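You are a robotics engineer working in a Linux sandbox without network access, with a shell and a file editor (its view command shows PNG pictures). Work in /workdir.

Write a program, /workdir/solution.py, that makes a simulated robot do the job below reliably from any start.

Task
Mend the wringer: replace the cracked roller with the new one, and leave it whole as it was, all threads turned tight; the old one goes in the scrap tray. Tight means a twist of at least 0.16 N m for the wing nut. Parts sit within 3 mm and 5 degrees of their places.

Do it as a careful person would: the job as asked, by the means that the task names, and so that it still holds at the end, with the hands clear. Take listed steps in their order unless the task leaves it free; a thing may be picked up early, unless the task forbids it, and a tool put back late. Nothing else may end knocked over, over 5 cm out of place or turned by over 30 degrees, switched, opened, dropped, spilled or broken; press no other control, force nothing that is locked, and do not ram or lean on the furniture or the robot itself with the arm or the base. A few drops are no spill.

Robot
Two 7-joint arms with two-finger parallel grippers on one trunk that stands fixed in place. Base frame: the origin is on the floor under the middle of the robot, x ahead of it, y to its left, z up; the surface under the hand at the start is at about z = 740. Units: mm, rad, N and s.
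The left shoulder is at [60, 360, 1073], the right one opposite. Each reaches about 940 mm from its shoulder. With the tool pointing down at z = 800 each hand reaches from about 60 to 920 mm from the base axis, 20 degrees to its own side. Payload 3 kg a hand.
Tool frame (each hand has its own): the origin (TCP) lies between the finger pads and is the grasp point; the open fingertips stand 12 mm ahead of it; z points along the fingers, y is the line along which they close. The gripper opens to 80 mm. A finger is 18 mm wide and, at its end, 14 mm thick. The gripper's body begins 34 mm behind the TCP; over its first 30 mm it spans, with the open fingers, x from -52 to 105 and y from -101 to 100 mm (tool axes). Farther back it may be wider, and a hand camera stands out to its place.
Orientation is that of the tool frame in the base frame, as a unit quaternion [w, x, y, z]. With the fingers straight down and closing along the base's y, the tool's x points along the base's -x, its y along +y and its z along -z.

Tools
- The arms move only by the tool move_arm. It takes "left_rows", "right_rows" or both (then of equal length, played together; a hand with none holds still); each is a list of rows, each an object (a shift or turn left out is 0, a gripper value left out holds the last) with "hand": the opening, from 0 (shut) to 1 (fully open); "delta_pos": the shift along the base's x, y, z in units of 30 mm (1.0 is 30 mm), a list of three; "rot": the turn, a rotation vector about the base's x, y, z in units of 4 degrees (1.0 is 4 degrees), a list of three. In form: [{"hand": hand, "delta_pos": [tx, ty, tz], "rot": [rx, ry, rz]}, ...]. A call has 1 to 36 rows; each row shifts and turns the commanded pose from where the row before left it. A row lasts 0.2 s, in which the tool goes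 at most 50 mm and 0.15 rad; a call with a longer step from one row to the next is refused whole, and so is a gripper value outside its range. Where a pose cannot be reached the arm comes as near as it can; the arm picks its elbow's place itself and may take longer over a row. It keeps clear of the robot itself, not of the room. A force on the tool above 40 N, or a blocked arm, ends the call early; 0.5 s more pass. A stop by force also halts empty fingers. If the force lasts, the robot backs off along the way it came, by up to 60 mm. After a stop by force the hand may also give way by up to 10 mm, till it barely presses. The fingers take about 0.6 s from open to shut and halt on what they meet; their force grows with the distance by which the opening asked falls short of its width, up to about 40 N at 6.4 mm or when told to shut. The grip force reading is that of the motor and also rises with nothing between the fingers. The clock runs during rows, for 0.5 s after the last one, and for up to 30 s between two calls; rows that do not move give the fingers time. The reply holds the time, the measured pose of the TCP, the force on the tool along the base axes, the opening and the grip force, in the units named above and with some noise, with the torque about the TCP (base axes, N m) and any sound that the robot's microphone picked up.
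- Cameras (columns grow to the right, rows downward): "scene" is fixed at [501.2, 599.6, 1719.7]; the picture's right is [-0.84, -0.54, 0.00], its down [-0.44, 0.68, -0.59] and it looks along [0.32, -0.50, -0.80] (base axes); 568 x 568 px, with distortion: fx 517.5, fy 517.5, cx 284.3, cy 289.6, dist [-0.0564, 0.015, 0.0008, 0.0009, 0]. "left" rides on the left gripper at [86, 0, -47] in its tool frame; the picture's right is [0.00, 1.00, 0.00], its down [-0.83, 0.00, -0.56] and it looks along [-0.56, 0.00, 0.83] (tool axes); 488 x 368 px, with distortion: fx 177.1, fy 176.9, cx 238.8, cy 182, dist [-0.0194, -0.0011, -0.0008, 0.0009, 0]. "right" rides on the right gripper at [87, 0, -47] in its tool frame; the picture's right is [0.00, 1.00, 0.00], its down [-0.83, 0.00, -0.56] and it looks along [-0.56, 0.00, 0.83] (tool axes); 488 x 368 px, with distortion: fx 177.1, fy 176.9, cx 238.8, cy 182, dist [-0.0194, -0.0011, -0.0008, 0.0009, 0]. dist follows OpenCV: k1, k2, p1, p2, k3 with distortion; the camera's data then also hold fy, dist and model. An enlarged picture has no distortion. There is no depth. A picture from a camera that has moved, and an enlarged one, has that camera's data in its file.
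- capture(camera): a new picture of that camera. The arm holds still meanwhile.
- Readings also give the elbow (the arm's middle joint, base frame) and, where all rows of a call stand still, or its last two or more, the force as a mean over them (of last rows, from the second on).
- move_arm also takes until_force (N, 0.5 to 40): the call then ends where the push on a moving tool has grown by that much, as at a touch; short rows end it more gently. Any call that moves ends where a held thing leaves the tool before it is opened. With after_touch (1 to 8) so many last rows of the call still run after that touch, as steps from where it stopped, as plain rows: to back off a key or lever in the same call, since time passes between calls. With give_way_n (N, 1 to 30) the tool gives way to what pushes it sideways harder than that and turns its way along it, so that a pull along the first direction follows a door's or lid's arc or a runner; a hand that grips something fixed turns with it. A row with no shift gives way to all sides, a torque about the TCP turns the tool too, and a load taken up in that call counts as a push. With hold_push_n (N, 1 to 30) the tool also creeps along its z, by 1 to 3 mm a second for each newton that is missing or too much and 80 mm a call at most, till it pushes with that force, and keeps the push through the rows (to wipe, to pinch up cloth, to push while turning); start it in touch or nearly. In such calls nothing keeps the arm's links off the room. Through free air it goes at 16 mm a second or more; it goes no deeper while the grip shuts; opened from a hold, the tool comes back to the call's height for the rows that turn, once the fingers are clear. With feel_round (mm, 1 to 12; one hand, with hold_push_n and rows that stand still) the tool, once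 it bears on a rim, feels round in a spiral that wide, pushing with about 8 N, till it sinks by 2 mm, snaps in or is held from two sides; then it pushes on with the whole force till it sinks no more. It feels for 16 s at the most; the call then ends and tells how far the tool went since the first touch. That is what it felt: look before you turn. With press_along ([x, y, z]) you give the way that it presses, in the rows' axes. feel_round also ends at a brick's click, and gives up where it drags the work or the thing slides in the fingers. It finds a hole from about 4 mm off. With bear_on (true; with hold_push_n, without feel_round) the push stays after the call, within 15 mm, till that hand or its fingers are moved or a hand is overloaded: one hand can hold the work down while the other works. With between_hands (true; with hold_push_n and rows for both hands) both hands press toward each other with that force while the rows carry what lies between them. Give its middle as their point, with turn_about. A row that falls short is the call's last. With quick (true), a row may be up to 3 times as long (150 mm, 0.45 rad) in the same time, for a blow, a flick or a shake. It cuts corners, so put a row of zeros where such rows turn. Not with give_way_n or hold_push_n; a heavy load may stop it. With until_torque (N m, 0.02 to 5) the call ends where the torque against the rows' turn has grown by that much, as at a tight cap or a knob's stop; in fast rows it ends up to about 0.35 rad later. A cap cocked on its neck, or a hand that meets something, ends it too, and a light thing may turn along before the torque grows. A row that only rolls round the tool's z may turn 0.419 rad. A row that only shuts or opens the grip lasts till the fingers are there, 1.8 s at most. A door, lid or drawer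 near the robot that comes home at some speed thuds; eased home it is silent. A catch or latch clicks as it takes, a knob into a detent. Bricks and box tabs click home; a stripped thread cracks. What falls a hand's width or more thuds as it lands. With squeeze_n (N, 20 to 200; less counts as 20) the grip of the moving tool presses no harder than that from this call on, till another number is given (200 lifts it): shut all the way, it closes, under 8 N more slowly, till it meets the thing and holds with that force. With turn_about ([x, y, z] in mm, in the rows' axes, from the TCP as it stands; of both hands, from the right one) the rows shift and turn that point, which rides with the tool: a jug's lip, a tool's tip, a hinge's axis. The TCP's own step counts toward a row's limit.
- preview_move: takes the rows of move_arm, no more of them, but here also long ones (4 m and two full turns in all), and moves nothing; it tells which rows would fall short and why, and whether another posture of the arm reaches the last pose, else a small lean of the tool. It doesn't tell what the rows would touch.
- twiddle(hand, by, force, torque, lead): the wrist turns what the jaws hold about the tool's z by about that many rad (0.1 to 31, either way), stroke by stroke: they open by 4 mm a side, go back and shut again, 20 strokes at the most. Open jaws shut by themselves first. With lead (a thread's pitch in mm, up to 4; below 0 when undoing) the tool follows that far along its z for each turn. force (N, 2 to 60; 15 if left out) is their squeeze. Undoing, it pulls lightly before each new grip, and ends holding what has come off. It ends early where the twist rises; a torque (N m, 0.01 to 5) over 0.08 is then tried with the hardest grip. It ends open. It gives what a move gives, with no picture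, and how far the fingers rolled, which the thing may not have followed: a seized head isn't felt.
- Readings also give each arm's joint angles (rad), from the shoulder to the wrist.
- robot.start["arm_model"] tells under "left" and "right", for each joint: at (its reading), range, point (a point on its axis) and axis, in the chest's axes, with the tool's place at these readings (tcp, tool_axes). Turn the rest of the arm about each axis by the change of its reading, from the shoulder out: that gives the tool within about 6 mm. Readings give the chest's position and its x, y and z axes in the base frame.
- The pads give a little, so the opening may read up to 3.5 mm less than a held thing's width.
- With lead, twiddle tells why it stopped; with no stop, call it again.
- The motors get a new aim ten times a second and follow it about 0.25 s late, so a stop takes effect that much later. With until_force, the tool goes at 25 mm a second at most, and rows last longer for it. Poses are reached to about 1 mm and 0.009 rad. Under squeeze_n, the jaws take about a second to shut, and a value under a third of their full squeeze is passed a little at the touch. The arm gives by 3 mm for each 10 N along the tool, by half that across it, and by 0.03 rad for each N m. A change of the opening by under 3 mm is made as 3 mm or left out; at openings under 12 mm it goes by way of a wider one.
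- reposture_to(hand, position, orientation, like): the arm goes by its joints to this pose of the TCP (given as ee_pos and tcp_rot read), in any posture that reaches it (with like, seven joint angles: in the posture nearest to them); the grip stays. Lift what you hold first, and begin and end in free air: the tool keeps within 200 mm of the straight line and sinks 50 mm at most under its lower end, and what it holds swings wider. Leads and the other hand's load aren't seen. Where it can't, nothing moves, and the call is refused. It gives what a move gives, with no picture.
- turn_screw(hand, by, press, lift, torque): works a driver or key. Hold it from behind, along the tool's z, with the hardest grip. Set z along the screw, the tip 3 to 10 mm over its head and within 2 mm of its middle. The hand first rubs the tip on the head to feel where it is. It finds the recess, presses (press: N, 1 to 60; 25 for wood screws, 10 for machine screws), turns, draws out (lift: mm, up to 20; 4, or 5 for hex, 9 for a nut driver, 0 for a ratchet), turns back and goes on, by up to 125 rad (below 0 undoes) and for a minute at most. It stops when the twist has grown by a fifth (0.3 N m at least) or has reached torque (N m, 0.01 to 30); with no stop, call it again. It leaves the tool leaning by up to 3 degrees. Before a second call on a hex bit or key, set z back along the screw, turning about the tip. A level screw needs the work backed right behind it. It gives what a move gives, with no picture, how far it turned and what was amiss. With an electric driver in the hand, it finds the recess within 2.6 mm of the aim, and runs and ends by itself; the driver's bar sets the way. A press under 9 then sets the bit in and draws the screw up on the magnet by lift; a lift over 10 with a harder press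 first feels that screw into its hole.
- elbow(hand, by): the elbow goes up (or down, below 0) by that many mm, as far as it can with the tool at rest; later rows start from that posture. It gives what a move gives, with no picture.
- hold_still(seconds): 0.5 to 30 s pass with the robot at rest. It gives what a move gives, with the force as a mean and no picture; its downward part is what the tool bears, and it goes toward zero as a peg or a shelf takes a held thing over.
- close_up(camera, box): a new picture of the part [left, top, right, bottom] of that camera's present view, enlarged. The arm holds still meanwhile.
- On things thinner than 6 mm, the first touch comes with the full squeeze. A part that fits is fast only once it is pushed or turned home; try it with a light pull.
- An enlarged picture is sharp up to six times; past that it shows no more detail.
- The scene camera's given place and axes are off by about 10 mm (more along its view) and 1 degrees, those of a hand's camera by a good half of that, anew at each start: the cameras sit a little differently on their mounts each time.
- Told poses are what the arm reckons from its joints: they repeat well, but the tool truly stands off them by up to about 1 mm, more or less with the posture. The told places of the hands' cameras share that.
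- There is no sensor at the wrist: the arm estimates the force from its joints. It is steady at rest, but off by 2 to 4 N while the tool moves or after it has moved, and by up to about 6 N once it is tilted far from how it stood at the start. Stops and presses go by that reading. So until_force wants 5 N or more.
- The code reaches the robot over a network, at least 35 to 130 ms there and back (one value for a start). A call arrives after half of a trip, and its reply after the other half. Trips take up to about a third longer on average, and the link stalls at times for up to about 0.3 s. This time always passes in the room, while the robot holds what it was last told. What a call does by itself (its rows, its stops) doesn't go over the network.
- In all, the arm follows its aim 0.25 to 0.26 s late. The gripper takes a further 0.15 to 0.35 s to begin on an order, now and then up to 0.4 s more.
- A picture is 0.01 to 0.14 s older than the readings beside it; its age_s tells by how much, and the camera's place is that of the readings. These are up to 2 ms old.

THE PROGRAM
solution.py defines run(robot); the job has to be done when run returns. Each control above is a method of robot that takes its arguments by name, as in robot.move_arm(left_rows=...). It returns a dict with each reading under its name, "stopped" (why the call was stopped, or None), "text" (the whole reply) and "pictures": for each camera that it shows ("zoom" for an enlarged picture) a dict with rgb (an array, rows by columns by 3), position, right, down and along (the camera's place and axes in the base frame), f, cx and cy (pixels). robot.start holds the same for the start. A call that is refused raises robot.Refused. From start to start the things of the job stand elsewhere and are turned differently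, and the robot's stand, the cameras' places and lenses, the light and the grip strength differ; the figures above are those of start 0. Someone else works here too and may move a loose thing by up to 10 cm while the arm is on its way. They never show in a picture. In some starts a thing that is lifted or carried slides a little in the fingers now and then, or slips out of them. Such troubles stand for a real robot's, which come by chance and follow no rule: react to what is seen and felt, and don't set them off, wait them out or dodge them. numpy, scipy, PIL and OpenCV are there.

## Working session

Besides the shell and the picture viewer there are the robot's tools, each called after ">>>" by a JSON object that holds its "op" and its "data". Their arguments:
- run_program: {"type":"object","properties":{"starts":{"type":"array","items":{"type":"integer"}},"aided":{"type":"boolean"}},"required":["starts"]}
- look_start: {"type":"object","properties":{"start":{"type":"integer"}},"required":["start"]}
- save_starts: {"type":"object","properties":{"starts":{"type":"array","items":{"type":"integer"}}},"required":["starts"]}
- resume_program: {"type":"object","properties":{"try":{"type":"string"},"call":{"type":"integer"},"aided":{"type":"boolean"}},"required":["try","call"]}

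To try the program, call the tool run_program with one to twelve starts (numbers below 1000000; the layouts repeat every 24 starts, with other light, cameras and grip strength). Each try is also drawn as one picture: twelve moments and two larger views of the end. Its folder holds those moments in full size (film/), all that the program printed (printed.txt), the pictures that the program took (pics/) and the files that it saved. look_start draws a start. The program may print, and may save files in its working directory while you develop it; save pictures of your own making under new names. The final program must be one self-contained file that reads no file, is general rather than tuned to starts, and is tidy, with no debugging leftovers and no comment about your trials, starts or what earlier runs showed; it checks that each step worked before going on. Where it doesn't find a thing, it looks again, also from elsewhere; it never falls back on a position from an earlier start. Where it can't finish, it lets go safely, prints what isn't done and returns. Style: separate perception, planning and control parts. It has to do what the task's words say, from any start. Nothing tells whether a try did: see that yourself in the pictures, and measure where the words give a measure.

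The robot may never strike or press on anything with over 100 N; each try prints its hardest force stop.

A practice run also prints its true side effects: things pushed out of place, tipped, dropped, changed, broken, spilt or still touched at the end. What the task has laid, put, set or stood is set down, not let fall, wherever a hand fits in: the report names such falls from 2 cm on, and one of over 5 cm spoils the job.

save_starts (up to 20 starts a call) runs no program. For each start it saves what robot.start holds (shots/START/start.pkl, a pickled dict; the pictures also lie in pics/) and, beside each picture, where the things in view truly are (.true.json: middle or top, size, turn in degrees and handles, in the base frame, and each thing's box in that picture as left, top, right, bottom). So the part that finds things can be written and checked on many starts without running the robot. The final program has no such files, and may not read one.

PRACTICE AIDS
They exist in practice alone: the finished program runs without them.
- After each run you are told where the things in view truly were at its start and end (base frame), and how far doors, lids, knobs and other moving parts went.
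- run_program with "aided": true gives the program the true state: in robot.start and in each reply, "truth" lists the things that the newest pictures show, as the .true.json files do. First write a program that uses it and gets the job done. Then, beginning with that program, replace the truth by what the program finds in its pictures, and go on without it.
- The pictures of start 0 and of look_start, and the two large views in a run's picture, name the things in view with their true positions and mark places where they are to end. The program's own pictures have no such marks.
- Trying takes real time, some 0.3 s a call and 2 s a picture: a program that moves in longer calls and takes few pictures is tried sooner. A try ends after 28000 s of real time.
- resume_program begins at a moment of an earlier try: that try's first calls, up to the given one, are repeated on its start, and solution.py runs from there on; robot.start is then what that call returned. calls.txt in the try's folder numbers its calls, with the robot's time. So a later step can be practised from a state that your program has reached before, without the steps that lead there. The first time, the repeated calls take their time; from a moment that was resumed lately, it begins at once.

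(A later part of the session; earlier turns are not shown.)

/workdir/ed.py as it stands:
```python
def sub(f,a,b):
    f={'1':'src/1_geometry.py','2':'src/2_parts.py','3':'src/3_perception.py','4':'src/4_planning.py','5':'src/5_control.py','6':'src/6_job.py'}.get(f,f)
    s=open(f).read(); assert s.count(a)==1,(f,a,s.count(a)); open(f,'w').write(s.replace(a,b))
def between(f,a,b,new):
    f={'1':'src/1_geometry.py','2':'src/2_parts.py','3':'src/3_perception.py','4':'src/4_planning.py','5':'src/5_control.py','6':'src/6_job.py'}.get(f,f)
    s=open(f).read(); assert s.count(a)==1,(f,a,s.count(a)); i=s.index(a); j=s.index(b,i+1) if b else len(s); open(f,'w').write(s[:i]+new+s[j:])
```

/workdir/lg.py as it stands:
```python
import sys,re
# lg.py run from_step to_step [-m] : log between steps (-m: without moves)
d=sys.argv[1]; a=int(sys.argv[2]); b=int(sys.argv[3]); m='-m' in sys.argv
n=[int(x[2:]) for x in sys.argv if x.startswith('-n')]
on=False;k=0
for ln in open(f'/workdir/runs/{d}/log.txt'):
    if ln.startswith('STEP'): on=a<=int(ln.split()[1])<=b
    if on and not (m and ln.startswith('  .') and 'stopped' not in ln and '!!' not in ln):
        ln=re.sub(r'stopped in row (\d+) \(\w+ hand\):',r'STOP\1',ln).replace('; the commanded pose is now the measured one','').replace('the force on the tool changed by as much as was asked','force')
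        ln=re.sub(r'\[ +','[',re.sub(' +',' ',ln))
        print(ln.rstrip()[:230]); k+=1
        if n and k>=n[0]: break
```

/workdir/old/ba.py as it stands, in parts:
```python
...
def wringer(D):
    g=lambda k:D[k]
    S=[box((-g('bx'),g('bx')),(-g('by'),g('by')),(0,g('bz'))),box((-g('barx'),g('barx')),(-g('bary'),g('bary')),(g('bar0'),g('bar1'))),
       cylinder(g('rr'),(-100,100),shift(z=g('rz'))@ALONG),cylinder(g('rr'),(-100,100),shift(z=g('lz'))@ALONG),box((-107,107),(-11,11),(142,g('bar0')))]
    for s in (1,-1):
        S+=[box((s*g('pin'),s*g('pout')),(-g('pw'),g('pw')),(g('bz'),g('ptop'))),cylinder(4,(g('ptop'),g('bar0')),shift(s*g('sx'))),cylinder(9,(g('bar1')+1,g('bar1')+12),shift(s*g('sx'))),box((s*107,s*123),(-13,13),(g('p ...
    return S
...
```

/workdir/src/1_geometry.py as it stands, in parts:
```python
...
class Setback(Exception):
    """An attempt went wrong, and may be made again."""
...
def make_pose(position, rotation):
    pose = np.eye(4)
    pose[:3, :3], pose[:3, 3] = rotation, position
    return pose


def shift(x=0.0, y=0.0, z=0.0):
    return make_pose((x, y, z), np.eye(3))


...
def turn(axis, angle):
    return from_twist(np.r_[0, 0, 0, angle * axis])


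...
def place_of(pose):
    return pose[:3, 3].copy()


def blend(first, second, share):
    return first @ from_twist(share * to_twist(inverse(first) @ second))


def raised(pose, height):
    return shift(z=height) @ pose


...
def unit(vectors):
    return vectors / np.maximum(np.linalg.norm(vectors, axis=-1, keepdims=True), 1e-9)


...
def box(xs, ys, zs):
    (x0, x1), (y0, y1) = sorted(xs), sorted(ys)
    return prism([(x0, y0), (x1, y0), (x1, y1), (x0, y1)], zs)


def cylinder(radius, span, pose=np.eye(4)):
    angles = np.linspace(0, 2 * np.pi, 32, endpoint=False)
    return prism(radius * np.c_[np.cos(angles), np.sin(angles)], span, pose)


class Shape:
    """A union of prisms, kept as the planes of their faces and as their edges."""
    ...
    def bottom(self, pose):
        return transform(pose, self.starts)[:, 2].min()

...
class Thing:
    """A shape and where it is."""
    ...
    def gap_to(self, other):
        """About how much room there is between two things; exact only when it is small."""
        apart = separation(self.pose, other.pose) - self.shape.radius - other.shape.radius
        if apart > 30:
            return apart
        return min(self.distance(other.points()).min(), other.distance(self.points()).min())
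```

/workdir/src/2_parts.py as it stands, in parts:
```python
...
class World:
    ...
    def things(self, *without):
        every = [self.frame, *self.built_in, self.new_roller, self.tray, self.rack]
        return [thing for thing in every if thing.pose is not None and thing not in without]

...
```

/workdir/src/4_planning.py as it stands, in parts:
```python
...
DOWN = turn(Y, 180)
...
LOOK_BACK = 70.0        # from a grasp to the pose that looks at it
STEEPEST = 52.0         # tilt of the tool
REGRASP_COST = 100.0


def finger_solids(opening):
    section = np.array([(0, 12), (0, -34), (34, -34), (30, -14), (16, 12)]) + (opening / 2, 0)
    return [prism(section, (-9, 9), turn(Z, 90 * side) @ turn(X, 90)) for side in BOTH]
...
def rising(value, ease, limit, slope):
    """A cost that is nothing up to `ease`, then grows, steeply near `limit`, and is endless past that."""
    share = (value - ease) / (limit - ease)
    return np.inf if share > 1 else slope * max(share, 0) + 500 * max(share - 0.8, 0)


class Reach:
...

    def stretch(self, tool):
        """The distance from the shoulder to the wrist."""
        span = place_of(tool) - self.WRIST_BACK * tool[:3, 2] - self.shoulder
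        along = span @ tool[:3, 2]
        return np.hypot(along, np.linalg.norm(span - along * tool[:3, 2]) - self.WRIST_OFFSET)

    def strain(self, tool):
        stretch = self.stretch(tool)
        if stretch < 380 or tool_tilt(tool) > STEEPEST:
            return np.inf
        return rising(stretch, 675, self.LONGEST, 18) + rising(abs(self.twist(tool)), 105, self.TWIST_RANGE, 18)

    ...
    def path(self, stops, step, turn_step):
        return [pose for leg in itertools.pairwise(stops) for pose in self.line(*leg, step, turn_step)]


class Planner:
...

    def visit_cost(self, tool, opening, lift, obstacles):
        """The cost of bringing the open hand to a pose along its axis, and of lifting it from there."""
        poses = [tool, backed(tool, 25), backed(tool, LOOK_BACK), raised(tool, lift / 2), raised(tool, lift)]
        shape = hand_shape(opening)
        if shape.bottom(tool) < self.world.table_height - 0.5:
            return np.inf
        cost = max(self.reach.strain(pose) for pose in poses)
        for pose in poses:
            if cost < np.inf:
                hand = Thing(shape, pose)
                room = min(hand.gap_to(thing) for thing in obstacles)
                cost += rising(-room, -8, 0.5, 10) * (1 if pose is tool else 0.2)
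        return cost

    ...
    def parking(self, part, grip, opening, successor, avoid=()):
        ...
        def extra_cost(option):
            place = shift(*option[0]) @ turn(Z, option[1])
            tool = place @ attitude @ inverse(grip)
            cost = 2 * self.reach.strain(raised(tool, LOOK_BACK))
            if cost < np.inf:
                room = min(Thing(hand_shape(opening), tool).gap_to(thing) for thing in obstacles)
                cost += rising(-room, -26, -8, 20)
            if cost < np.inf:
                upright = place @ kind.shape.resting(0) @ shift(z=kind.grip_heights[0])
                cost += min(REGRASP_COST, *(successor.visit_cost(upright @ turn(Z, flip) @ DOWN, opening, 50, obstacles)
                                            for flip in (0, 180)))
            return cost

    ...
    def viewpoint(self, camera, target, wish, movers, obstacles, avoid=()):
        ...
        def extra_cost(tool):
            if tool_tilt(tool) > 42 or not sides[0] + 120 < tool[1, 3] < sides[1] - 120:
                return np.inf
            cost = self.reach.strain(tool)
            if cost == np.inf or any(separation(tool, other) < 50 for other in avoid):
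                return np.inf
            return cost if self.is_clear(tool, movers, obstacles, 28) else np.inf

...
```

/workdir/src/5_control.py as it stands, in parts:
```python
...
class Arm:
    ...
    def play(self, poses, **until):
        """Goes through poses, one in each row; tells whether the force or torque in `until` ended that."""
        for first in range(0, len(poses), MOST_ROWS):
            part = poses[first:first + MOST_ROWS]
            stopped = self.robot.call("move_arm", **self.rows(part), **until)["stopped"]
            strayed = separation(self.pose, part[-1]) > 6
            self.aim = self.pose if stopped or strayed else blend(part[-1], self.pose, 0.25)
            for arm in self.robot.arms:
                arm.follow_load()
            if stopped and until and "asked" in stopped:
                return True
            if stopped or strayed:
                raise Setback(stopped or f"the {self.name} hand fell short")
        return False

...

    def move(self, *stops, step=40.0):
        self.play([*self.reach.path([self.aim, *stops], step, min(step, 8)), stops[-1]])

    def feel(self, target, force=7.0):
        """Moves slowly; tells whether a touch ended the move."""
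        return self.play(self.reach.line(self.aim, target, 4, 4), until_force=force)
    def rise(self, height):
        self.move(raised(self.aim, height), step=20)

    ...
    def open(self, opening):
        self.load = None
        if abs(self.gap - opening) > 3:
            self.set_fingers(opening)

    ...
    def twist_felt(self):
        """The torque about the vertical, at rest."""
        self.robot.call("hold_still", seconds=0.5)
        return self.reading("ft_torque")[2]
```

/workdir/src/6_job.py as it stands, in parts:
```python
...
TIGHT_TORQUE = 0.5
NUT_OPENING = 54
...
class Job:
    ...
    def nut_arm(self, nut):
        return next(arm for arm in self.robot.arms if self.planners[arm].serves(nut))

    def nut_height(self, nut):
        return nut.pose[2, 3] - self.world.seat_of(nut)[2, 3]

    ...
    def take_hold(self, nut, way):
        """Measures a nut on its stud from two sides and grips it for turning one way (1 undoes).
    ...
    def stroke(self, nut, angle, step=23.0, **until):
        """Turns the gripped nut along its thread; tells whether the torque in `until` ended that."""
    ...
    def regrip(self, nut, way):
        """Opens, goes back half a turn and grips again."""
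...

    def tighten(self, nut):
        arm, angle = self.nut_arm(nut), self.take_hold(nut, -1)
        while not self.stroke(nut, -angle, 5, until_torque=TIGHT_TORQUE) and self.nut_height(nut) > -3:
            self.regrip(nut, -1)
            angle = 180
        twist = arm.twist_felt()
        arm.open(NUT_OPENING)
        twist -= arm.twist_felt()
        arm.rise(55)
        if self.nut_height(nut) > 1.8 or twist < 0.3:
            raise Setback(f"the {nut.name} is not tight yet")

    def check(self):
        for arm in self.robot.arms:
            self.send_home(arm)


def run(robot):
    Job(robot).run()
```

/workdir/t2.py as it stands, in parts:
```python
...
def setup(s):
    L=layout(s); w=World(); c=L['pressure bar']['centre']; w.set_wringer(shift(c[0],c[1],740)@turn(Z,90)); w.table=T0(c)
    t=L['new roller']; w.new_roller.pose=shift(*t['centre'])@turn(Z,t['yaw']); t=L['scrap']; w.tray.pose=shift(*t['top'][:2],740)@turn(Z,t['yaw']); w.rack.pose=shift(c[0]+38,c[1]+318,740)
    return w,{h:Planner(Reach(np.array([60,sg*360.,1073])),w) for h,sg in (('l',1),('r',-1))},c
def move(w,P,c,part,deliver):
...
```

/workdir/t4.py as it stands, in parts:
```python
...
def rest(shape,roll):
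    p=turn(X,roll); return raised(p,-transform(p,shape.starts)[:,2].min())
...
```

```bash
cd /workdir && python3 lg.py 020_start1 2 2 | grep -n -B6 -A12 "fell short" | cut -c1-260 | head -60; echo ------; python3 lg.py 020_start27 5 5 | cut -c1-330 | head -50
```

```text
66- .192 t309 r n1 [716.6 -132.1 930.7] y154.2 F[-20.4 4.2 2.1] Tz0.12 g16.1 j7=-2.16
67- .193 t310 r n1 [716.6 -132.2 930.6] y154.2 F[-0.9 -0.8 0.5] Tz0.09 g54.1 j7=-2.16
68- .194 t313 r n8 [723.9 -135.9 931.3] y-26.3 F[-1.6 -1.7 0.7] Tz0.04 g54.1 j7=0.77
69- .195 t313 r n1 [724.2 -137. 930.6] y-26.2 F[-1.8 -0.9 0.1] Tz-0.06 g54.1 j7=0.77
70- .196 t315 r n1 [724.6 -136. 930.8] y-26.2 F[0.5 1.7 1.1] Tz-0.11 g16.1 j7=0.77
71- .197 t317 r n8 [716.4 -131.9 931.3] y154.1 F[-24.3 3.4 6.2] Tz0.00 g16.1 j7=-2.15
72:Setback (take off the right wing nut): the right hand fell short.
73- .198 t319 l n1 [559.4 399.3 1089.3] y0.1 F[1.4 0.9 1. ] Tz0.12 g54.1 j7=-0.07
74- .199 t321 r n1 [716.2 -132.1 931.3] y154.1 F[-0.9 0.3 1.6] Tz0.04 g54.1 j7=-2.15
75- .200 t323 r n5 [724.5 -136.4 976.7] y153.7 F[-0.2 -0.7 -0.5] Tz0.02 g54.1 j7=-2.18
76:Setback (backing off): the right hand fell short.
77- .201 t324 r n4 [720.3 -134.6 983.3] y154.1 F[0.2 -0.8 1.1] Tz0.06 g54.1 j7=-2.18
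78- .203 t327 r n8 [720.9 -134.8 983.5] y-26.5 F[-1.1 -2.4 0.4] Tz0.18 g54.1 j7=0.79
79- fit32 take_hold nut q=0.92 [720.9 -134.8 933.1|131.9 p-0.3 r-0.0] from [720.6 -134.3 932.5|-24.1 p0.1 r-0.1] n6 1.2s
80- .205 t329 r n4 [721.1 -134.7 960.9] y-48.2 F[-0.8 -1.7 0.8] Tz0.14 g54.1 j7=1.15
81- .206 t332 r n8 [721.1 -134.7 929.7] y-48.0 F[-0.9 -0.4 3.2] Tz0.19 g54.1 j7=1.15
82- .207 t333 r n1 [721.1 -134.7 929.6] y-48.0 F[-1.7 -0.6 3.3] Tz0.21 g17.2 j7=1.15
83- .208 t335 r n9 [718.9 -133.4 929.6] y154.3 F[-5.7 -0.1 1. ] Tz0.12 g17.2 j7=-2.14
84- .209 t336 r n2 [720.9 -134.9 934.3] y153.9 F[-2.1 0.4 -0.7] Tz0.17 g17.2 j7=-2.14
85- .210 t337 r n3 [721.1 -134.7 958.9] y153.8 F[-1.4 -0.4 0.3] Tz0.08 g17.2 j7=-2.15
86- fit33 inspect_grip nut q=0.97 [720.9 -134.8 961.2|-25.2 p-0.6 r0.9] from [723.5 -136.5 962.7|-26.5 p0.5 r0.0] n3 0.4s
87- .212 t353 r n32 [782.2 -487.2 781.1] y-60.8 F[-0.6 -1.8 -0.4] Tz-0.05 g17.2 j7=0.77
88- fit34 inspect_grip nut q=0.96 [782.8 -487.8 783.4|120.6 p0.0 r-0.0] from [782.8 -487.7 783.4|120.2 p-0.1 r-0.0] n3 0.5s
------
STEP 5 put the cracked roller in the scrap tray call 256 t=424.6
 .257 t452 l n16 [559.7 399.8 1089.6] y-0.1 F[-0.2 0.6 0.2] Tz-0.16 g33.9 j7=-0.07
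 .258 t453 r n1 [560.4 -400.4 1089.4] y-0.3 F[-1.5 -0.6 -2.4] Tz0.02 g66.3 j7=-0.07
 .259 t457 r n17 [721. 4.2 917.2] y89.6 F[-2.8 -0.4 -0.7] Tz-0.03 g66.3 j7=-0.98
 fit43 confirm roller q=0.79 [719.4 0.4 843.4|89.8 p-0.1 r0.0] from [720.7 0.5 843.5|89.9 p0.0 r0.0] n1 0.1s
 .261 t459 r n4 [720.1 7.6 879.6] y89.5 F[-2.7 -2.5 -1.6] Tz-0.04 g66.3 j7=-0.97
 .262 t461 r n9 [719.8 11.8 848. ] y89.5 F[-2.1 -1.9 -0.5] Tz0.05 g66.3 j7=-0.97
 .263 t463 r n1 [719.7 11.9 848.2] y89.5 F[-2.1 0. -1.2] Tz-0.02 g43.5 j7=-0.96
 .264 t468 r n20 [720.1 12.2 922.7] y89.5 F[-0.9 -1.2 -5.4] Tz0.07 g43.5 j7=-0.97
 fit44 inspect_grip roller q=0.99 [719.4 1.3 918.8|89.9 p-0.1 r-0.1] from [720.2 1.3 918.2|89.7 p-0.2 r-0.2] n5 0.3s
 .267 t475 r n28 [876. -415.8 877.3] y30.0 F[-1.7 -1.6 -4.8] Tz0.09 g43.5 j7=-0.62
 fit45 scrap tray q=0.79 [859.1 -234.9 739.8|30.2 p-0.4 r0.7] from [859.3 -235.2 739.2|30.1 p-0.4 r0.2] n1 0.1s
 .269 t478 r n11 [861.4 -233.9 810.6] y29.8 F[-3.7 0.2 -4.9] Tz0.04 g43.5 j7=-0.30
 fit46 inspect_grip roller q=0.95 [851.3 -239.9 806.4|30.1 p0.0 r-6.0] from [852.1 -240.4 806.0|30.0 p-0.2 r-6.0] n5 0.4s
 .271 t479 r n2 [861.4 -234.1 810.7] y29.8 F[-3.7 0.1 -4.9] Tz0.02 g43.5 j7=-0.30
 .272 t482 r n13 [863.8 -235.8 771.7] y29.5 F[-3.4 -0.6 -7.1] Tz0.19 g43.5 j7=-0.30 STOP13 the arm was blocked (forearm on something outside)
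Setback (put the cracked roller in the scrap tray): STOP13 the arm was blocked (forearm on something outside).
 .273 t484 l n1 [559.3 399.5 1089.9] y-0.1 F[-0.2 0.1 1.2] Tz-0.15 g54.0 j7=-0.07
 .274 t485 r n4 [864.4 -235.4 801. ] y29.5 F[-1.6 0. -5.1] Tz0.02 g43.5 j7=-0.30
 .276 t488 r n11 [875.3 -414.3 877.7] y30.0 F[-2.6 -2.8 -6.7] Tz0.16 g43.5 j7=-0.62
 fit47 scrap tray q=0.78 [859.0 -235.4 740.0|30.3 p-0.4 r0.7] from [859.1 -234.9 739.8|30.2 p-0.4 r0.7] n1 0.1s
 .278 t491 r n11 [860.9 -234.5 810.2] y30.0 F[-2.5 -0.6 -4.5] Tz0.15 g43.5 j7=-0.30
 fit48 inspect_grip roller q=0.93 [850.6 -240.3 806.3|30.3 p-0.3 r-5.8] from [851.5 -240.8 805.8|30.2 p-0.4 r-5.8] n5 0.3s
 .280 t493 r n2 [861. -234.5 810.6] y30.0 F[-2.9 -0.2 -3.2] Tz0.06 g43.5 j7=-0.30
 .281 t496 r n13 [864.1 -237.3 771.5] y29.7 F[-3. -1.5 -4. ] Tz0.04 g43.5 j7=-0.30 STOP13 the arm was blocked
Setback (put the cracked roller in the scrap tray): STOP13 the arm was blocked.
 .282 t498 r n4 [863.9 -236. 801.1] y29.8 F[-3.4 -1.2 -5.3] Tz0.16 g43.5 j7=-0.30
 .284 t500 r n11 [875.5 -414.2 878.9] y30.1 F[-2.6 0.1 -3.8] Tz0.01 g43.5 j7=-0.62
 fit49 scrap tray q=0.77 [859.0 -235.9 740.1|30.3 p-0.4 r0.6] from [859.0 -235.4 740.0|30.3 p-0.4 r0.7] n1 0.2s
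 .286 t504 r n11 [860.3 -233.1 810.9] y30.0 F[-2.8 0.3 -5.9] Tz0.05 g43.5 j7=-0.23
 fit50 inspect_grip roller q=1.00 [851.2 -239.1 806.4|30.7 p0.7 r-12.0] from [850.9 -240.2 806.5|30.1 p-0.5 r-11.9] n5 0.3s
 .288 t505 r n2 [860.4 -233.3 811. ] y29.9 F[-3.3 -0.4 -5.5] Tz0.04 g43.5 j7=-0.24
 .289 t507 r n13 [864.5 -235.6 794.3] y29.7 F[-3.2 -1.1 -4.9] Tz0.13 g43.5 j7=-0.23 STOP9 the arm was blocked (forearm on something outside)
Setback (put the cracked roller in the scrap tray): STOP9 the arm was blocked (forearm on something outside).
 .290 t509 r n4 [864.5 -234.2 823.4] y29.7 F[-3.6 -2.6 -4.8] Tz0.11 g43.5 j7=-0.24
 .292 t512 r n11 [875.6 -415.4 877.4] y30.0 F[-2.5 -0.4 -5.3] Tz0.07 g43.5 j7=-0.62
 fit51 scrap tray q=0.76 [859.4 -235.9 740.3|30.3 p-0.4 r0.5] from [859.0 -235.9 740.1|30.3 p-0.4 r0.6] n1 0.1s
 .294 t515 r n11 [860.9 -233.3 810.3] y30.4 F[-2.8 -1.6 -4.1] Tz0.09 g43.5 j7=-0.24
 fit52 inspect_grip roller q=0.99 [850.4 -239.8 806.4|30.5 p-0.5 r-12.0] from [851.3 -240.3 806.1|30.4 p-0.7 r-12.0] n5 0.3s
 .296 t516 r n2 [861. -233.5 810.8] y30.3 F[-2.6 -1.7 -4.4] Tz0.09 g43.5 j7=-0.24
 .297 t520 r n13 [867.9 -241.9 804.6] y29.7 F[-3.3 -2.1 -5.5] Tz0.10 g43.5 j7=-0.24 STOP9 the arm was blocked (forearm on something outside)
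Setback (put the cracked roller in the scrap tray): STOP9 the arm was blocked (forearm on something outside).
 .298 t521 r n4 [867.8 -242.3 834.3] y29.7 F[-4. -2.5 -6.3] Tz0.13 g43.5 j7=-0.25
 .300 t524 r n11 [876.1 -415.4 878.6] y30.0 F[-2.5 -1.9 -5.9] Tz0.03 g43.5 j7=-0.62
 fit53 scrap tray q=0.77 [859.4 -236.0 740.4|30.3 p-0.4 r0.5] from [859.4 -235.9 740.3|30.3 p-0.4 r0.5] n1 0.1s
 .302 t527 r n11 [860.5 -234.2 811.4] y30.2 F[-3.5 -2.6 -3.2] Tz0.14 g43.5 j7=-0.24
 fit54 inspect_grip roller q=0.98 [851.7 -239.9 807.0|30.8 p0.8 r-12.1] from [851.4 -240.9 807.1|30.3 p-0.5 r-12.0] n5 0.3s
 .304 t529 r n2 [860.5 -234.3 811.5] y30.2 F[-3.4 -2.5 -3. ] Tz0.12 g43.5 j7=-0.24
 .305 t531 r n13 [865.2 -235.1 795.1] y29.7 F[-0.8 -0.8 -4.3] Tz0.16 g43.5 j7=-0.23 STOP9 the arm was blocked (forearm on something outside)
Setback (put the cracked roller in the scrap tray): STOP9 the arm was blocked (forearm on something outside).
```

```bash
cd /workdir && grep -h preview runs/020_start*/log.txt | cut -c1-500 | head; ls runs/020_start27 | grep -v fit; ls runs/020_start27/film
```

```text
  preview ['stopped', 'every row is in reach', 'truth', 'pictures'] every row is in reach
  preview ['stopped', 'every row is in reach', 'truth', 'pictures'] every row is in reach
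calls.txt
film
film.png
log.txt
pics
printed.txt
solution.py
state1.pkl
state2.pkl
state3.pkl
state4.pkl
state5.pkl
00_0s.png
01_23s.png
02_55s.png
03_86s.png
04_112s.png
05_143s.png
06_180s.png
07_225s.png
08_278s.png
09_345s.png
10_452s.png
11_557s.png
```

View /workdir/runs/020_start27/film.png

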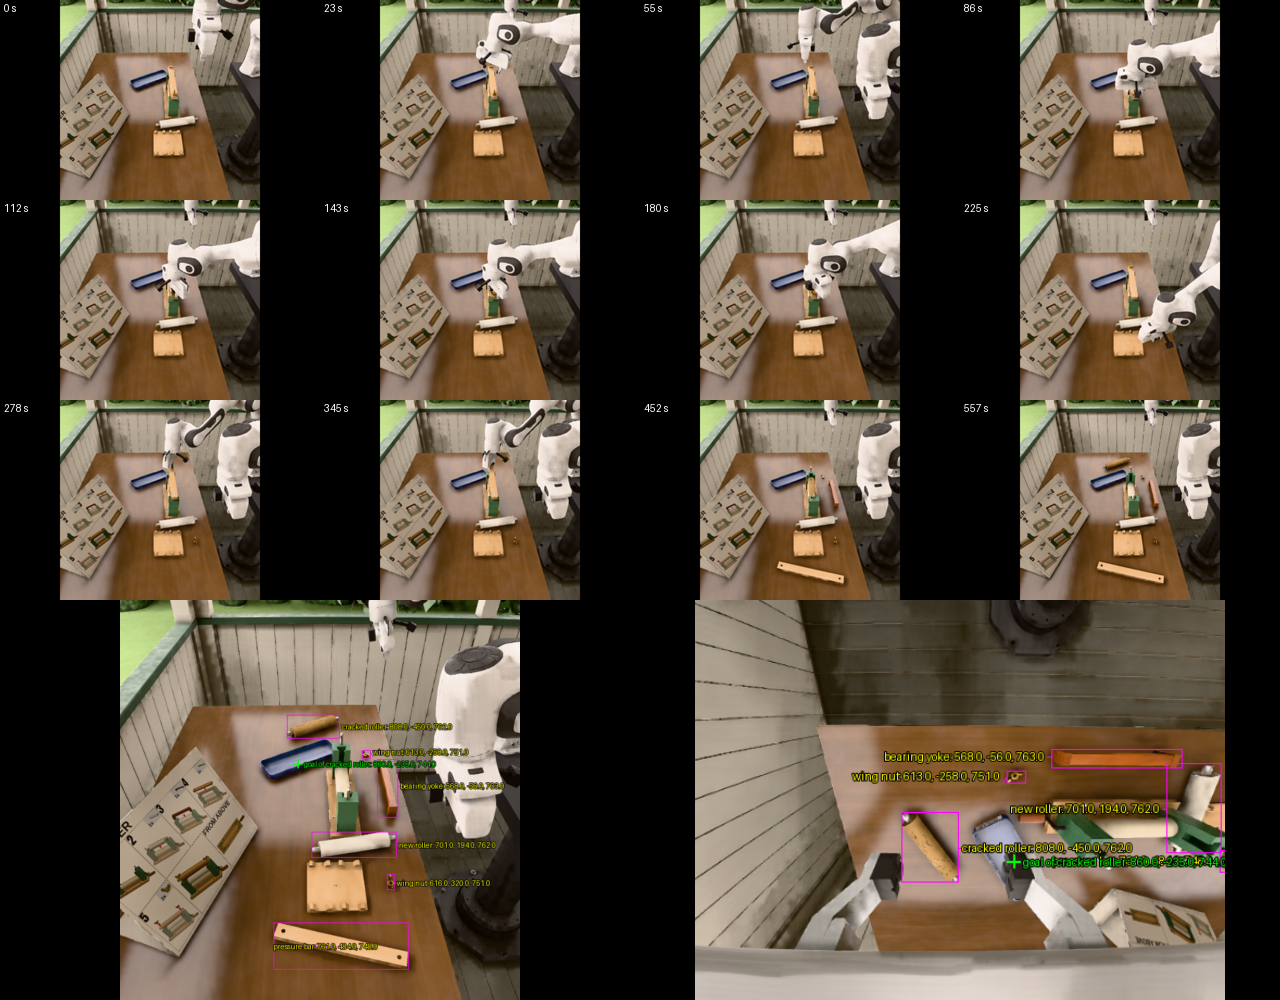

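```bash
cd /workdir && python3 lg.py 020_start1 2 2 | cut -c1-200 | head -48; tail -5 runs/020_start27/printed.txt | cut -c1-600
```

```text
STEP 2 take off the right wing nut call 126 t=199.5
 .127 t203 l n13 [560. 399.7 1089.7] y-0.0 F[1.4 0.3 1.4] Tz0.15 g28.1 j7=-0.07
 .128 t204 r n1 [558.9 -399.9 1090.4] y0.2 F[-0.1 -0.9 -0.3] Tz-0.04 g54.1 j7=-0.09
 .129 t210 r n24 [718.9 -132.9 985. ] y154.0 F[-2.5 0. -0.2] Tz-0.04 g54.1 j7=-2.16
 .131 t212 r n8 [718.6 -133. 985.3] y-26.1 F[-1.1 -1. 1. ] Tz0.00 g54.1 j7=0.80
 fit31 take_hold nut q=0.74 [720.6 -134.4 926.1|-89.1 p0.1 r0.0] from [720.1 -134.3 925.7|89.9 p0.0 r-0.0] n6 1.4s
 .133 t217 r n16 [720.9 -132.9 961.5] y91.0 F[0. 0. 1.9] Tz0.04 g54.1 j7=-1.11
 .134 t219 r n9 [720.5 -133.4 928.8] y90.9 F[-1.1 0.5 0.7] Tz0.09 g54.1 j7=-1.10
 .135 t221 r n1 [720. -133.4 928.9] y90.9 F[-3.9 -0.1 1.2] Tz0.06 g16.9 j7=-1.10
 .136 t222 r n3 [719.1 -133.5 929.1] y154.3 F[-4.3 -0.8 2.5] Tz0.05 g15.9 j7=-2.13
 .137 t223 r n1 [719.1 -133.5 929.1] y154.5 F[-0.4 0. 1.2] Tz0.08 g53.8 j7=-2.13
 .138 t226 r n8 [720.4 -133.5 929.3] y-26.3 F[0.4 0. 0.5] Tz-0.02 g53.8 j7=0.80
 .139 t226 r n1 [720.5 -133.4 929.3] y-25.9 F[0. 0.5 -0.5] Tz0.01 g53.8 j7=0.79
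 .140 t228 r n1 [720.5 -133.9 929.2] y-25.9 F[-1.3 -0.4 0.2] Tz0.05 g15.9 j7=0.80
 .141 t230 r n8 [719.6 -133.6 929.9] y154.3 F[-4.7 -0.9 0.1] Tz-0.04 g15.9 j7=-2.14
 .142 t232 r n1 [719.5 -133.6 929.9] y154.5 F[-0.4 -0.8 -0.4] Tz-0.07 g53.8 j7=-2.14
 .143 t234 r n8 [721.2 -133.5 929.9] y-26.3 F[-2.6 -0.4 0.3] Tz0.06 g53.8 j7=0.79
 .144 t234 r n1 [721.2 -133.5 929.7] y-25.8 F[-2.5 -1.6 1.2] Tz0.03 g53.8 j7=0.79
 .145 t236 r n1 [720.6 -133.9 929.6] y-26.2 F[-2.9 1.6 3.2] Tz0.06 g15.9 j7=0.79
 .146 t238 r n8 [719.3 -133.7 930.1] y154.3 F[-5.7 -0.4 0.8] Tz0.03 g15.9 j7=-2.14
 .147 t240 r n1 [719.3 -133.8 930.1] y154.5 F[-0.9 -1.2 -0.2] Tz0.02 g53.8 j7=-2.15
 .148 t242 r n8 [721.5 -134.2 929.4] y-26.5 F[-0.4 -1.8 0.4] Tz0.01 g53.8 j7=0.79
 .149 t243 r n1 [720.3 -134.5 929.6] y-26.0 F[0. -2. 1.2] Tz0.05 g53.8 j7=0.79
 .150 t244 r n1 [720.5 -134.1 929.7] y-26.0 F[1.1 0.4 1. ] Tz0.05 g15.9 j7=0.79
 .151 t246 r n8 [719.2 -133.4 930.2] y154.1 F[-6. 1.2 -0.3] Tz0.02 g15.9 j7=-2.15
 .152 t248 r n1 [719.2 -133.4 930.2] y154.3 F[-0.1 -1. -0.4] Tz0.04 g53.8 j7=-2.15
 .153 t250 r n8 [720.9 -134.4 929.9] y-26.5 F[-0.1 0. 0.9] Tz0.07 g53.8 j7=0.79
 .154 t251 r n1 [720.9 -134.5 929.9] y-26.0 F[0.3 -0.5 0.2] Tz0.05 g53.8 j7=0.78
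 .155 t252 r n1 [721. -134.2 929.9] y-26.0 F[1.2 0.9 0.8] Tz0.03 g16.1 j7=0.78
 .156 t254 r n8 [719. -133.4 930.6] y154.5 F[-5.2 0.4 0.7] Tz0.08 g16.1 j7=-2.15
 .157 t256 r n1 [719. -133.4 930.6] y154.7 F[0.6 -1. -0.8] Tz0.06 g54.1 j7=-2.15
 .158 t258 r n8 [720.9 -134.4 930.6] y-26.5 F[-0.4 -1.5 -0.9] Tz0.07 g54.1 j7=0.79
 .159 t259 r n1 [720.7 -134.3 929.8] y-26.0 F[0. -0.6 0.1] Tz0.10 g54.1 j7=0.78
 .160 t260 r n1 [720.8 -134.2 929.8] y-26.0 F[1.1 0. 0.5] Tz0.10 g16.1 j7=0.78
 .161 t262 r n8 [719.1 -133.3 930.3] y154.2 F[-5.8 1.7 1.1] Tz0.06 g16.1 j7=-2.15
 .162 t264 r n1 [719. -133.3 930.3] y154.3 F[-0.3 0.5 0.1] Tz0.03 g54.1 j7=-2.16
 .163 t266 r n8 [721.3 -134.6 930.4] y-26.5 F[-0.5 -0.6 -0.5] Tz0.02 g54.1 j7=0.78
 .164 t267 r n1 [721.2 -134.8 929.5] y-26.0 F[-0.6 -0.5 0.3] Tz-0.02 g54.1 j7=0.77
 .165 t268 r n1 [721.4 -134.5 929.5] y-26.0 F[0.6 0.7 -0.3] Tz-0.01 g16.1 j7=0.77
 .166 t271 r n8 [718.6 -133.2 930.2] y154.1 F[-9.2 2. 1.3] Tz0.03 g16.1 j7=-2.15
 .167 t272 r n1 [718.6 -133.2 930.2] y154.2 F[-1.9 -1.7 0.4] Tz0.01 g54.1 j7=-2.15
 .168 t274 r n8 [721.1 -134.8 930.2] y-26.8 F[-0.2 -0.8 0.1] Tz0.05 g54.1 j7=0.78
 .169 t275 r n1 [721.2 -134.6 928.7] y-26.3 F[-1.1 -0.1 -1.2] Tz0.07 g54.1 j7=0.78
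 .170 t276 r n1 [721.3 -134.4 928.7] y-26.3 F[-1.3 0.4 -0.5] Tz0.03 g16.1 j7=0.78
 .171 t279 r n8 [718.3 -132.9 929.6] y154.2 F[-8.8 2.2 1.8] Tz0.10 g16.1 j7=-2.15
 .172 t280 r n1 [718.3 -132.9 929.6] y154.3 F[-0.7 -0.8 0. ] Tz0.06 g54.1 j7=-2.15
 .173 t282 r n8 [721.8 -135.2 930.3] y-26.7 F[-0.8 -1.8 0. ] Tz0.07 g54.1 j7=0.78
 .174 t283 r n1 [721.7 -135.2 930. ] y-26.2 F[-1.1 -2.2 0.8] Tz0.11 g54.1 j7=0.77
Setback (put the cracked roller in the scrap tray): stopped in row 9 (right hand): the arm was blocked (forearm on something outside); the commanded pose is now the measured one.
Setback (put the cracked roller in the scrap tray): stopped in row 9 (right hand): the arm was blocked (forearm on something outside); the commanded pose is now the measured one.
Setback (put the cracked roller in the scrap tray): stopped in row 9 (right hand): the arm was blocked (forearm on something outside); the commanded pose is now the measured one.
Setback (put the cracked roller in the scrap tray): stopped in row 9 (right hand): the arm was blocked (forearm on something outside); the commanded pose is now the measured one.
Stopped: could not put the cracked roller in the scrap tray. Not done: put the cracked roller in the scrap tray; fit the new roller; fit the bearing yoke; fit the pressure bar; screw on the left wing 
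```

```bash
cd /workdir && sed -n '270,274p' runs/020_start27/calls.txt | cut -c1-400; cat t2.py; cat dev.py | head -60; cat ed.py
```

```text
270 477.8 s close_up
271 479.2 s move_arm
272 482.4 s move_arm
273 483.6 s move_arm
274 485.0 s move_arm
# offline planning check on all layouts
exec(open('/workdir/dev.py').read())
class T0(TableTop):
    def __init__(s,c):
        s.grid=level_grid(c,900,740,6); g=s.grid-[c[0],c[1],0]
        s.top=np.uint8((g[...,0]>-210)&(g[...,0]<300)&(abs(g[...,1])<670)); s.sides=(c[1]-670,c[1]+670)
def setup(s):
    L=layout(s); w=World(); c=L['pressure bar']['centre']; w.set_wringer(shift(c[0],c[1],740)@turn(Z,90)); w.table=T0(c)
    t=L['new roller']; w.new_roller.pose=shift(*t['centre'])@turn(Z,t['yaw']); t=L['scrap']; w.tray.pose=shift(*t['top'][:2],740)@turn(Z,t['yaw']); w.rack.pose=shift(c[0]+38,c[1]+318,740)
    return w,{h:Planner(Reach(np.array([60,sg*360.,1073])),w) for h,sg in (('l',1),('r',-1))},c
def move(w,P,c,part,deliver):
    out=''
    for _ in range(4):
        pl={h:P[h].grasp(part,deliver) for h in P}; h=min(pl,key=lambda h:pl[h][0]+0.05*abs(part.pose[1,3]-P[h].reach.shoulder[1])); cost,hold,pose=pl[h]
        if hold is None: return out+'NONE '
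        g=inverse(hold.pose); out+=f"{h}{cost:.0f}"+(f"[o{g[0,3]:.0f} t{tool_tilt(pose@hold.pose):.0f}]" if cost>25 else '')
        goal=P[h].arrival(part,g)[1] if deliver and hold.delivers else None
        if goal is not None: part.pose=goal; return out+' '
        succ=next((p for p in P.values() if p.serves(part)),P[h]); p=P[h].parking(part,g,hold.opening,succ)
        if p is None: return out+'NOPARK '
        out+=f"({p[0,3]-c[0]:.0f},{p[1,3]-c[1]:.0f},{heading(p):.0f}"+(f" res{slant(p):.0f} t{tool_tilt(p@hold.pose):.0f})" if slant(p)>1 and not part.kind.round else ')')
        rest=0 if part.kind.round or slant(p)<(40 if part.kind is NUT else 19) else 90
        part.pose=shift(*p[:2,3],740)@turn(Z,heading(p))@part.shape.resting(rest)
        if not deliver: return out+' '
    return out+'LOOP '
if __name__=='__main__':
  for s in map(int,sys.argv[1:]) if sys.argv[1:] else range(24):
    t0=time.time(); w,P,c=setup(s); out=f'{s} '
    for part in w.built_in[:4]: out+=move(w,P,c,part,False)
    out+='| '
    for part in (w.old_roller,w.new_roller,w.yoke,w.bar,*w.nuts): out+=move(w,P,c,part,True)
    print(out,'%.0fs'%(time.time()-t0),flush=True)
import pickle, sys, glob, time, json
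from PIL import Image
for _f in sorted(glob.glob('/workdir/src/[0-9]*.py')): exec(compile(open(_f).read(),_f,'exec'))
np.set_printoptions(precision=2,suppress=True,linewidth=200)
def tool_of(l,h):
    w,x,y,z=l[h+'_tcp_rot']; return make_pose(l[h+'_ee_pos'],Rotation.from_quat([x,y,z,w]).as_matrix())
def _fing(gap):
    g=gap/2
    return Shape([box((-52,38),(-101,101),(-64,-34))]+[prism([(g+1,12),(g+1,-34),(g+34,-34),(g+30,-14),(g+18,12)],(-10,10),turn(Z,90*s)@turn(X,90)) for s in (1,-1)])
def loadview(f,mount,h):
    d=pickle.load(open(f,'rb')); l=d[2]
    v=View(d[0],mount,[Thing(_fing(l[h+'_finger_gap']),tool_of(l,h))]); v.name=f; v.l=l; v.truth=d[1].get('truth'); return v
def overlay(v,things,scenery=(),sc=1,rot=True):
    im=np.clip(np.exp(v.colours)-30,0,255).astype(np.uint8); im=cv2.resize(im,None,fx=sc,fy=sc,interpolation=cv2.INTER_CUBIC)
    for e in visible_edges([v],things,scenery):
        s=e.spreads(.3); o,c=e.match(s)
        for p,oo,cc,ss in zip(e.pixels,o,c,s):
            q=np.round(((p+.5)*sc-.5)*16).astype(int)
            cv2.circle(im,tuple(map(int,q)),12,(0,255,255) if cc>0 and abs(oo)<ss else (255,0,255),-1,cv2.LINE_AA,4)
    return np.ascontiguousarray(im[::-1,::-1]) if rot else im
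def montage(ims,cols,out):
    h=max(i.shape[0] for i in ims); w=max(i.shape[1] for i in ims); M=np.zeros((h*((len(ims)+cols-1)//cols),w*cols,3),np.uint8)
    for k,i in enumerate(ims): M[h*(k//cols):h*(k//cols)+i.shape[0],w*(k%cols):w*(k%cols)+i.shape[1]]=i
    Image.fromarray(M).save(out)
def layout(s):
    th={}
    for c in ['scene','left','right']:
        for t in json.load(open(f'/workdir/shots/{s%24}/pics/000_{c}.true.json'))['things']: th[t['name']]=t
    return th
def loadfit(run,n):
    vs,name,guesses,leeway,scen,p,q=pickle.load(open(f'/workdir/runs/{run}/fit{n}.pkl','rb')); views=[]
    for d in vs:
        v=object.__new__(View); v.__dict__.update(d); v.colours=v.colours.astype(np.float32); v.hands=[Thing(Shape(a),b) for a,b in v.hands]; v.mount=Mount(v.mount); views.append(v)
    return views,guesses,leeway,[Thing(Shape(a),b) for a,b in scen],p,q
def F(p): return f"[{p[0,3]:.1f} {p[1,3]:.1f} {p[2,3]:.1f}|{heading(p):.1f} p{np.degrees(np.arcsin(p[2,0])):.1f} t{angle_between(p[:3,2],Z):.1f}]"
def sub(f,a,b):
    f={'1':'src/1_geometry.py','2':'src/2_parts.py','3':'src/3_perception.py','4':'src/4_planning.py','5':'src/5_control.py','6':'src/6_job.py'}.get(f,f)
    s=open(f).read(); assert s.count(a)==1,(f,a,s.count(a)); open(f,'w').write(s.replace(a,b))
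def between(f,a,b,new):
    f={'1':'src/1_geometry.py','2':'src/2_parts.py','3':'src/3_perception.py','4':'src/4_planning.py','5':'src/5_control.py','6':'src/6_job.py'}.get(f,f)
    s=open(f).read(); assert s.count(a)==1,(f,a,s.count(a)); i=s.index(a); j=s.index(b,i+1) if b else len(s); open(f,'w').write(s[:i]+new+s[j:])
```

```bash
cd /workdir && cat > /tmp/e1.py <<'EOF'
from ed import *
sub('4','''REGRASP_COST = 100.0
''','''REGRASP_COST = 100.0

# From the wrist: z along the forearm, y along the wrist's hinge, where its housing stands out
FOREARM = Shape([cylinder(57, (-250, 55)), box((-46, 46), (0, 131), (-125, 50))])
''')
between('4','    def stretch(self, tool):','    def strain(self','''    def wrist(self, tool):
        """The place of the wrist, seen from the shoulder, and the axis of its hinge."""
        axis = tool[:3, 2]
        span = place_of(tool) - self.WRIST_BACK * axis - self.shoulder
        outward = unit(span - (span @ axis) * axis)
        return span - self.WRIST_OFFSET * outward, np.cross(outward, axis)

    def stretch(self, tool):
        return np.linalg.norm(self.wrist(tool)[0])

    def forearm(self, tool):
        """The forearm, as low as the elbow may hold it."""
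        span, hinge = self.wrist(tool)
        axes = np.c_[np.cross(hinge, unit(span)), hinge, unit(span)]
        return Thing(FOREARM, make_pose(self.shoulder + span, axes) @ turn(Y, 10))

''')
sub('4','''    def visit_cost(self, tool, opening, lift, obstacles):''','''    def arm_cost(self, tool):
        """The cost of a pose for the arm: its strain, and how near its forearm comes to the wringer."""
        cost, forearm = self.reach.strain(tool), self.reach.forearm(tool)
        if cost < np.inf and FOREARM.bottom(forearm.pose) < self.world.table_height + 230:
            room = min(forearm.gap_to(thing) for thing in self.world.things() if thing is not self.world.tray)
            cost += rising(-room, -30, -8, 15)
        return cost

    def visit_cost(self, tool, opening, lift, obstacles):''')
sub('4','''        cost = max(self.reach.strain(pose) for pose in poses)
''','''        cost = max(self.arm_cost(tool), *(self.reach.strain(pose) for pose in poses))
''')
sub('4','''            cost = 2 * self.reach.strain(raised(tool, LOOK_BACK))
            if cost < np.inf:
''','''            cost = 2 * self.reach.strain(raised(tool, LOOK_BACK))
            if cost < np.inf:
                cost += self.arm_cost(tool)
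''')
sub('4',"cost += min(REGRASP_COST, *(successor","cost += min(3 * REGRASP_COST, *(successor")
sub('4','''            cost = self.reach.strain(tool)
            if cost == np.inf or any''','''            cost = self.arm_cost(tool)
            if cost == np.inf or any''')
sub('5','''            self.aim = self.pose if stopped or strayed else blend(part[-1], self.pose, 0.25)
''','''            self.aim = self.pose if stopped or strayed else part[-1]
''')
sub('5','''    def move(self, *stops, step=40.0):
        self.play([*self.reach.path([self.aim, *stops], step, min(step, 8)), stops[-1]])
''','''    def move(self, *stops, step=40.0):
        """Moves through free air, which also shows how far the arm stands off its aim."""
        self.play([*self.reach.path([self.aim, *stops], step, min(step, 8)), stops[-1]])
        self.aim = blend(self.aim, self.pose, 0.25)
''')
between('6','    def tighten(self, nut):','    def check(self','''    def tighten(self, nut):
        """Turns a nut till it resists, and then on by small steps till the twist is there at rest."""
        arm, angle = self.nut_arm(nut), self.take_hold(nut, -1)
        slack = arm.twist_felt()
        while not self.stroke(nut, -angle, 5, until_torque=TIGHT_TORQUE) and self.nut_height(nut) > -3:
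            self.regrip(nut, -1)
            angle = 180
        for _ in range(12):
            twist = arm.twist_felt() - slack
            if twist > TIGHT_TORQUE:
                break
            self.stroke(nut, -3)
        arm.open(NUT_OPENING)
        arm.rise(55)
        if self.nut_height(nut) > 1.8 or twist <= TIGHT_TORQUE:
            raise Setback(f"the {nut.name} is not tight yet")

''')
EOF
python3 /tmp/e1.py && cat > /tmp/c.py <<'EOF'
exec(open('/workdir/t2.py').read())
w,P,c=setup(3); R=P['r'].reach
for p in w.built_in: p.pose=None
for z,roll in ((771.7,-6),(794,-12),(804,-12),(810,-6)):
  for lean in (6,-6):
    tool=shift(863.8,-235.8,z)@turn(Z,30)@turn(X,roll)@turn(Y,lean)@DOWN
    print(z,roll,lean,R.forearm(tool).gap_to(w.frame),R.stretch(tool),R.wrist(tool)[0]+R.shoulder)
EOF
python3 /tmp/c.py; (python3 t2.py 0 1 2 3 4 5 6 7 8 9 10 11 > /tmp/a.txt &  python3 t2.py 12 13 14 15 16 17 18 19 20 21 22 23 > /tmp/b.txt; wait); cat /tmp/a.txt /tmp/b.txt
```

```text
0 l6(-106,456,105) r6(14,-504,90) l26[o-11 t6](50,528,165) l23(-154,0,90) | r34[o12 t12] l18 l22 l26[o-11 t6] l0 r0  28s
1 l6(-92,444,90) r6(76,-444,90) l0(40,504,165) l0(64,420,180) | r17 l6 l0 l0 l0 r0  20s
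2 l6(2,468,105) r12(14,-492,105) l11(-154,-24,90) l9(-82,432,90) | r28[o12 t24] l10 l9 l11 l0 r6  31s
3 l6(-116,324,90) r6(-104,-228,75) l0(40,480,165) l0(-152,-48,90) | l104[o12 t0]NOPARK l206[o-67 t22](-8,204,-0)l182[o-68 t18](-8,204,-0)l182[o-68 t18](-8,204,-0)l182[o-68 t18](-8,204,-0)LOOP r0 l0 l0 r0  79s
4 l6(-106,216,135) r6(-106,-216,60) l26[o-11 t6](38,504,165) l23(-154,0,90) | r77[o24 t19] l41[o12 t0] l22 l26[o-11 t6] l0 r0  48s
5 l6(-104,216,120) r6(-92,-228,45) l0(40,480,165) l0(-80,312,105) | r13 l12 l0 l0 l0 r0  38s
6 l6(-106,420,105) r12(-58,-492,75) l11(38,480,165) l9(-154,0,90) | r35[o12 t24] l10 l9 l14 l0 r6  35s
7 l6(-116,384,90) r6(-104,-228,75) r0(40,-516,15) r0(-152,0,90) | r20 l19 r0 r0 l0 r0  22s
8 l6(-116,288,90) r6(52,-480,90) l0(40,480,165) l0(-80,228,90) | r4 l29[o12 t0] l0 l0 l0 r0  24s
9 l6(-104,444,90) r6(-104,-216,60) r0(40,-528,15) r0(-116,-396,90) | r19 l13 r0 r0 l0 r0  24s
10 l6(-118,0,180) r12(-94,-444,75) l11(-154,-192,90) l9(14,528,165) | r28[o12 t24] l16 l9 l11 l0 r6  49s
11 l6(28,468,105) r6(4,-528,75) l0(-152,0,90) l0(76,528,165) | r4 l10 l0 l0 l0 r0  23s
12 l6(-106,216,120) r12(-106,-216,60) l11(26,492,-150) l9(-154,0,90) | r49[o12 t24] l37[o12 t6] l9 l13 l0 r6  56s
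13 l6(16,468,75) r6(-92,-468,90) l0(-152,0,90) l0(52,528,180) | r23 l4 l2 l0 l0 r0  31s
14 l6(-116,384,90) r6(-116,-456,90) r0(52,-504,15) r0(-164,-36,90) | r4 l153[o-72 t0](52,480,165)l23 r0 r0 l0 r0  28s
15 l6(76,468,75) r6(-104,-228,75) l0(-152,0,90) l0(112,204,-0) | r23 l4 l18 l0 l0 r0  39s
Still running in the background as job /tmp/bash_jobs.1000/daa4514f6ab6 (pid 3634).
```

```bash
sleep 100; cat /tmp/bash_jobs.1000/daa4514f6ab6/stdout | head -8; cat /tmp/b.txt | tail -8; cat /tmp/bash_jobs.1000/daa4514f6ab6/stderr; ps aux --sort=-%cpu | head -4 | cut -c1-150
```

```text
0 l6(-106,456,105) r6(14,-504,90) l26[o-11 t6](50,528,165) l23(-154,0,90) | r34[o12 t12] l18 l22 l26[o-11 t6] l0 r0  28s
1 l6(-92,444,90) r6(76,-444,90) l0(40,504,165) l0(64,420,180) | r17 l6 l0 l0 l0 r0  20s
2 l6(2,468,105) r12(14,-492,105) l11(-154,-24,90) l9(-82,432,90) | r28[o12 t24] l10 l9 l11 l0 r6  31s
3 l6(-116,324,90) r6(-104,-228,75) l0(40,480,165) l0(-152,-48,90) | l104[o12 t0]NOPARK l206[o-67 t22](-8,204,-0)l182[o-68 t18](-8,204,-0)l182[o-68 t18](-8,204,-0)l182[o-68 t18](-8,204,-0)LOOP r0 l0 l0 r0  79s
4 l6(-106,216,135) r6(-106,-216,60) l26[o-11 t6](38,504,165) l23(-154,0,90) | r77[o24 t19] l41[o12 t0] l22 l26[o-11 t6] l0 r0  48s
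5 l6(-104,216,120) r6(-92,-228,45) l0(40,480,165) l0(-80,312,105) | r13 l12 l0 l0 l0 r0  38s
6 l6(-106,420,105) r12(-58,-492,75) l11(38,480,165) l9(-154,0,90) | r35[o12 t24] l10 l9 l14 l0 r6  35s
7 l6(-116,384,90) r6(-104,-228,75) r0(40,-516,15) r0(-152,0,90) | r20 l19 r0 r0 l0 r0  22s
USER       PID %CPU %MEM    VSZ   RSS TTY      STAT START   TIME COMMAND
root         1  0.2  0.3  65388 13452 ?        S<Ll 01:51   0:28 /process_api --firecracker-init --addr 0.0.0.0:2024 --max-ws-buffer-size 32768 --bloccat: /tmp/b.txt: No such file or directory
```

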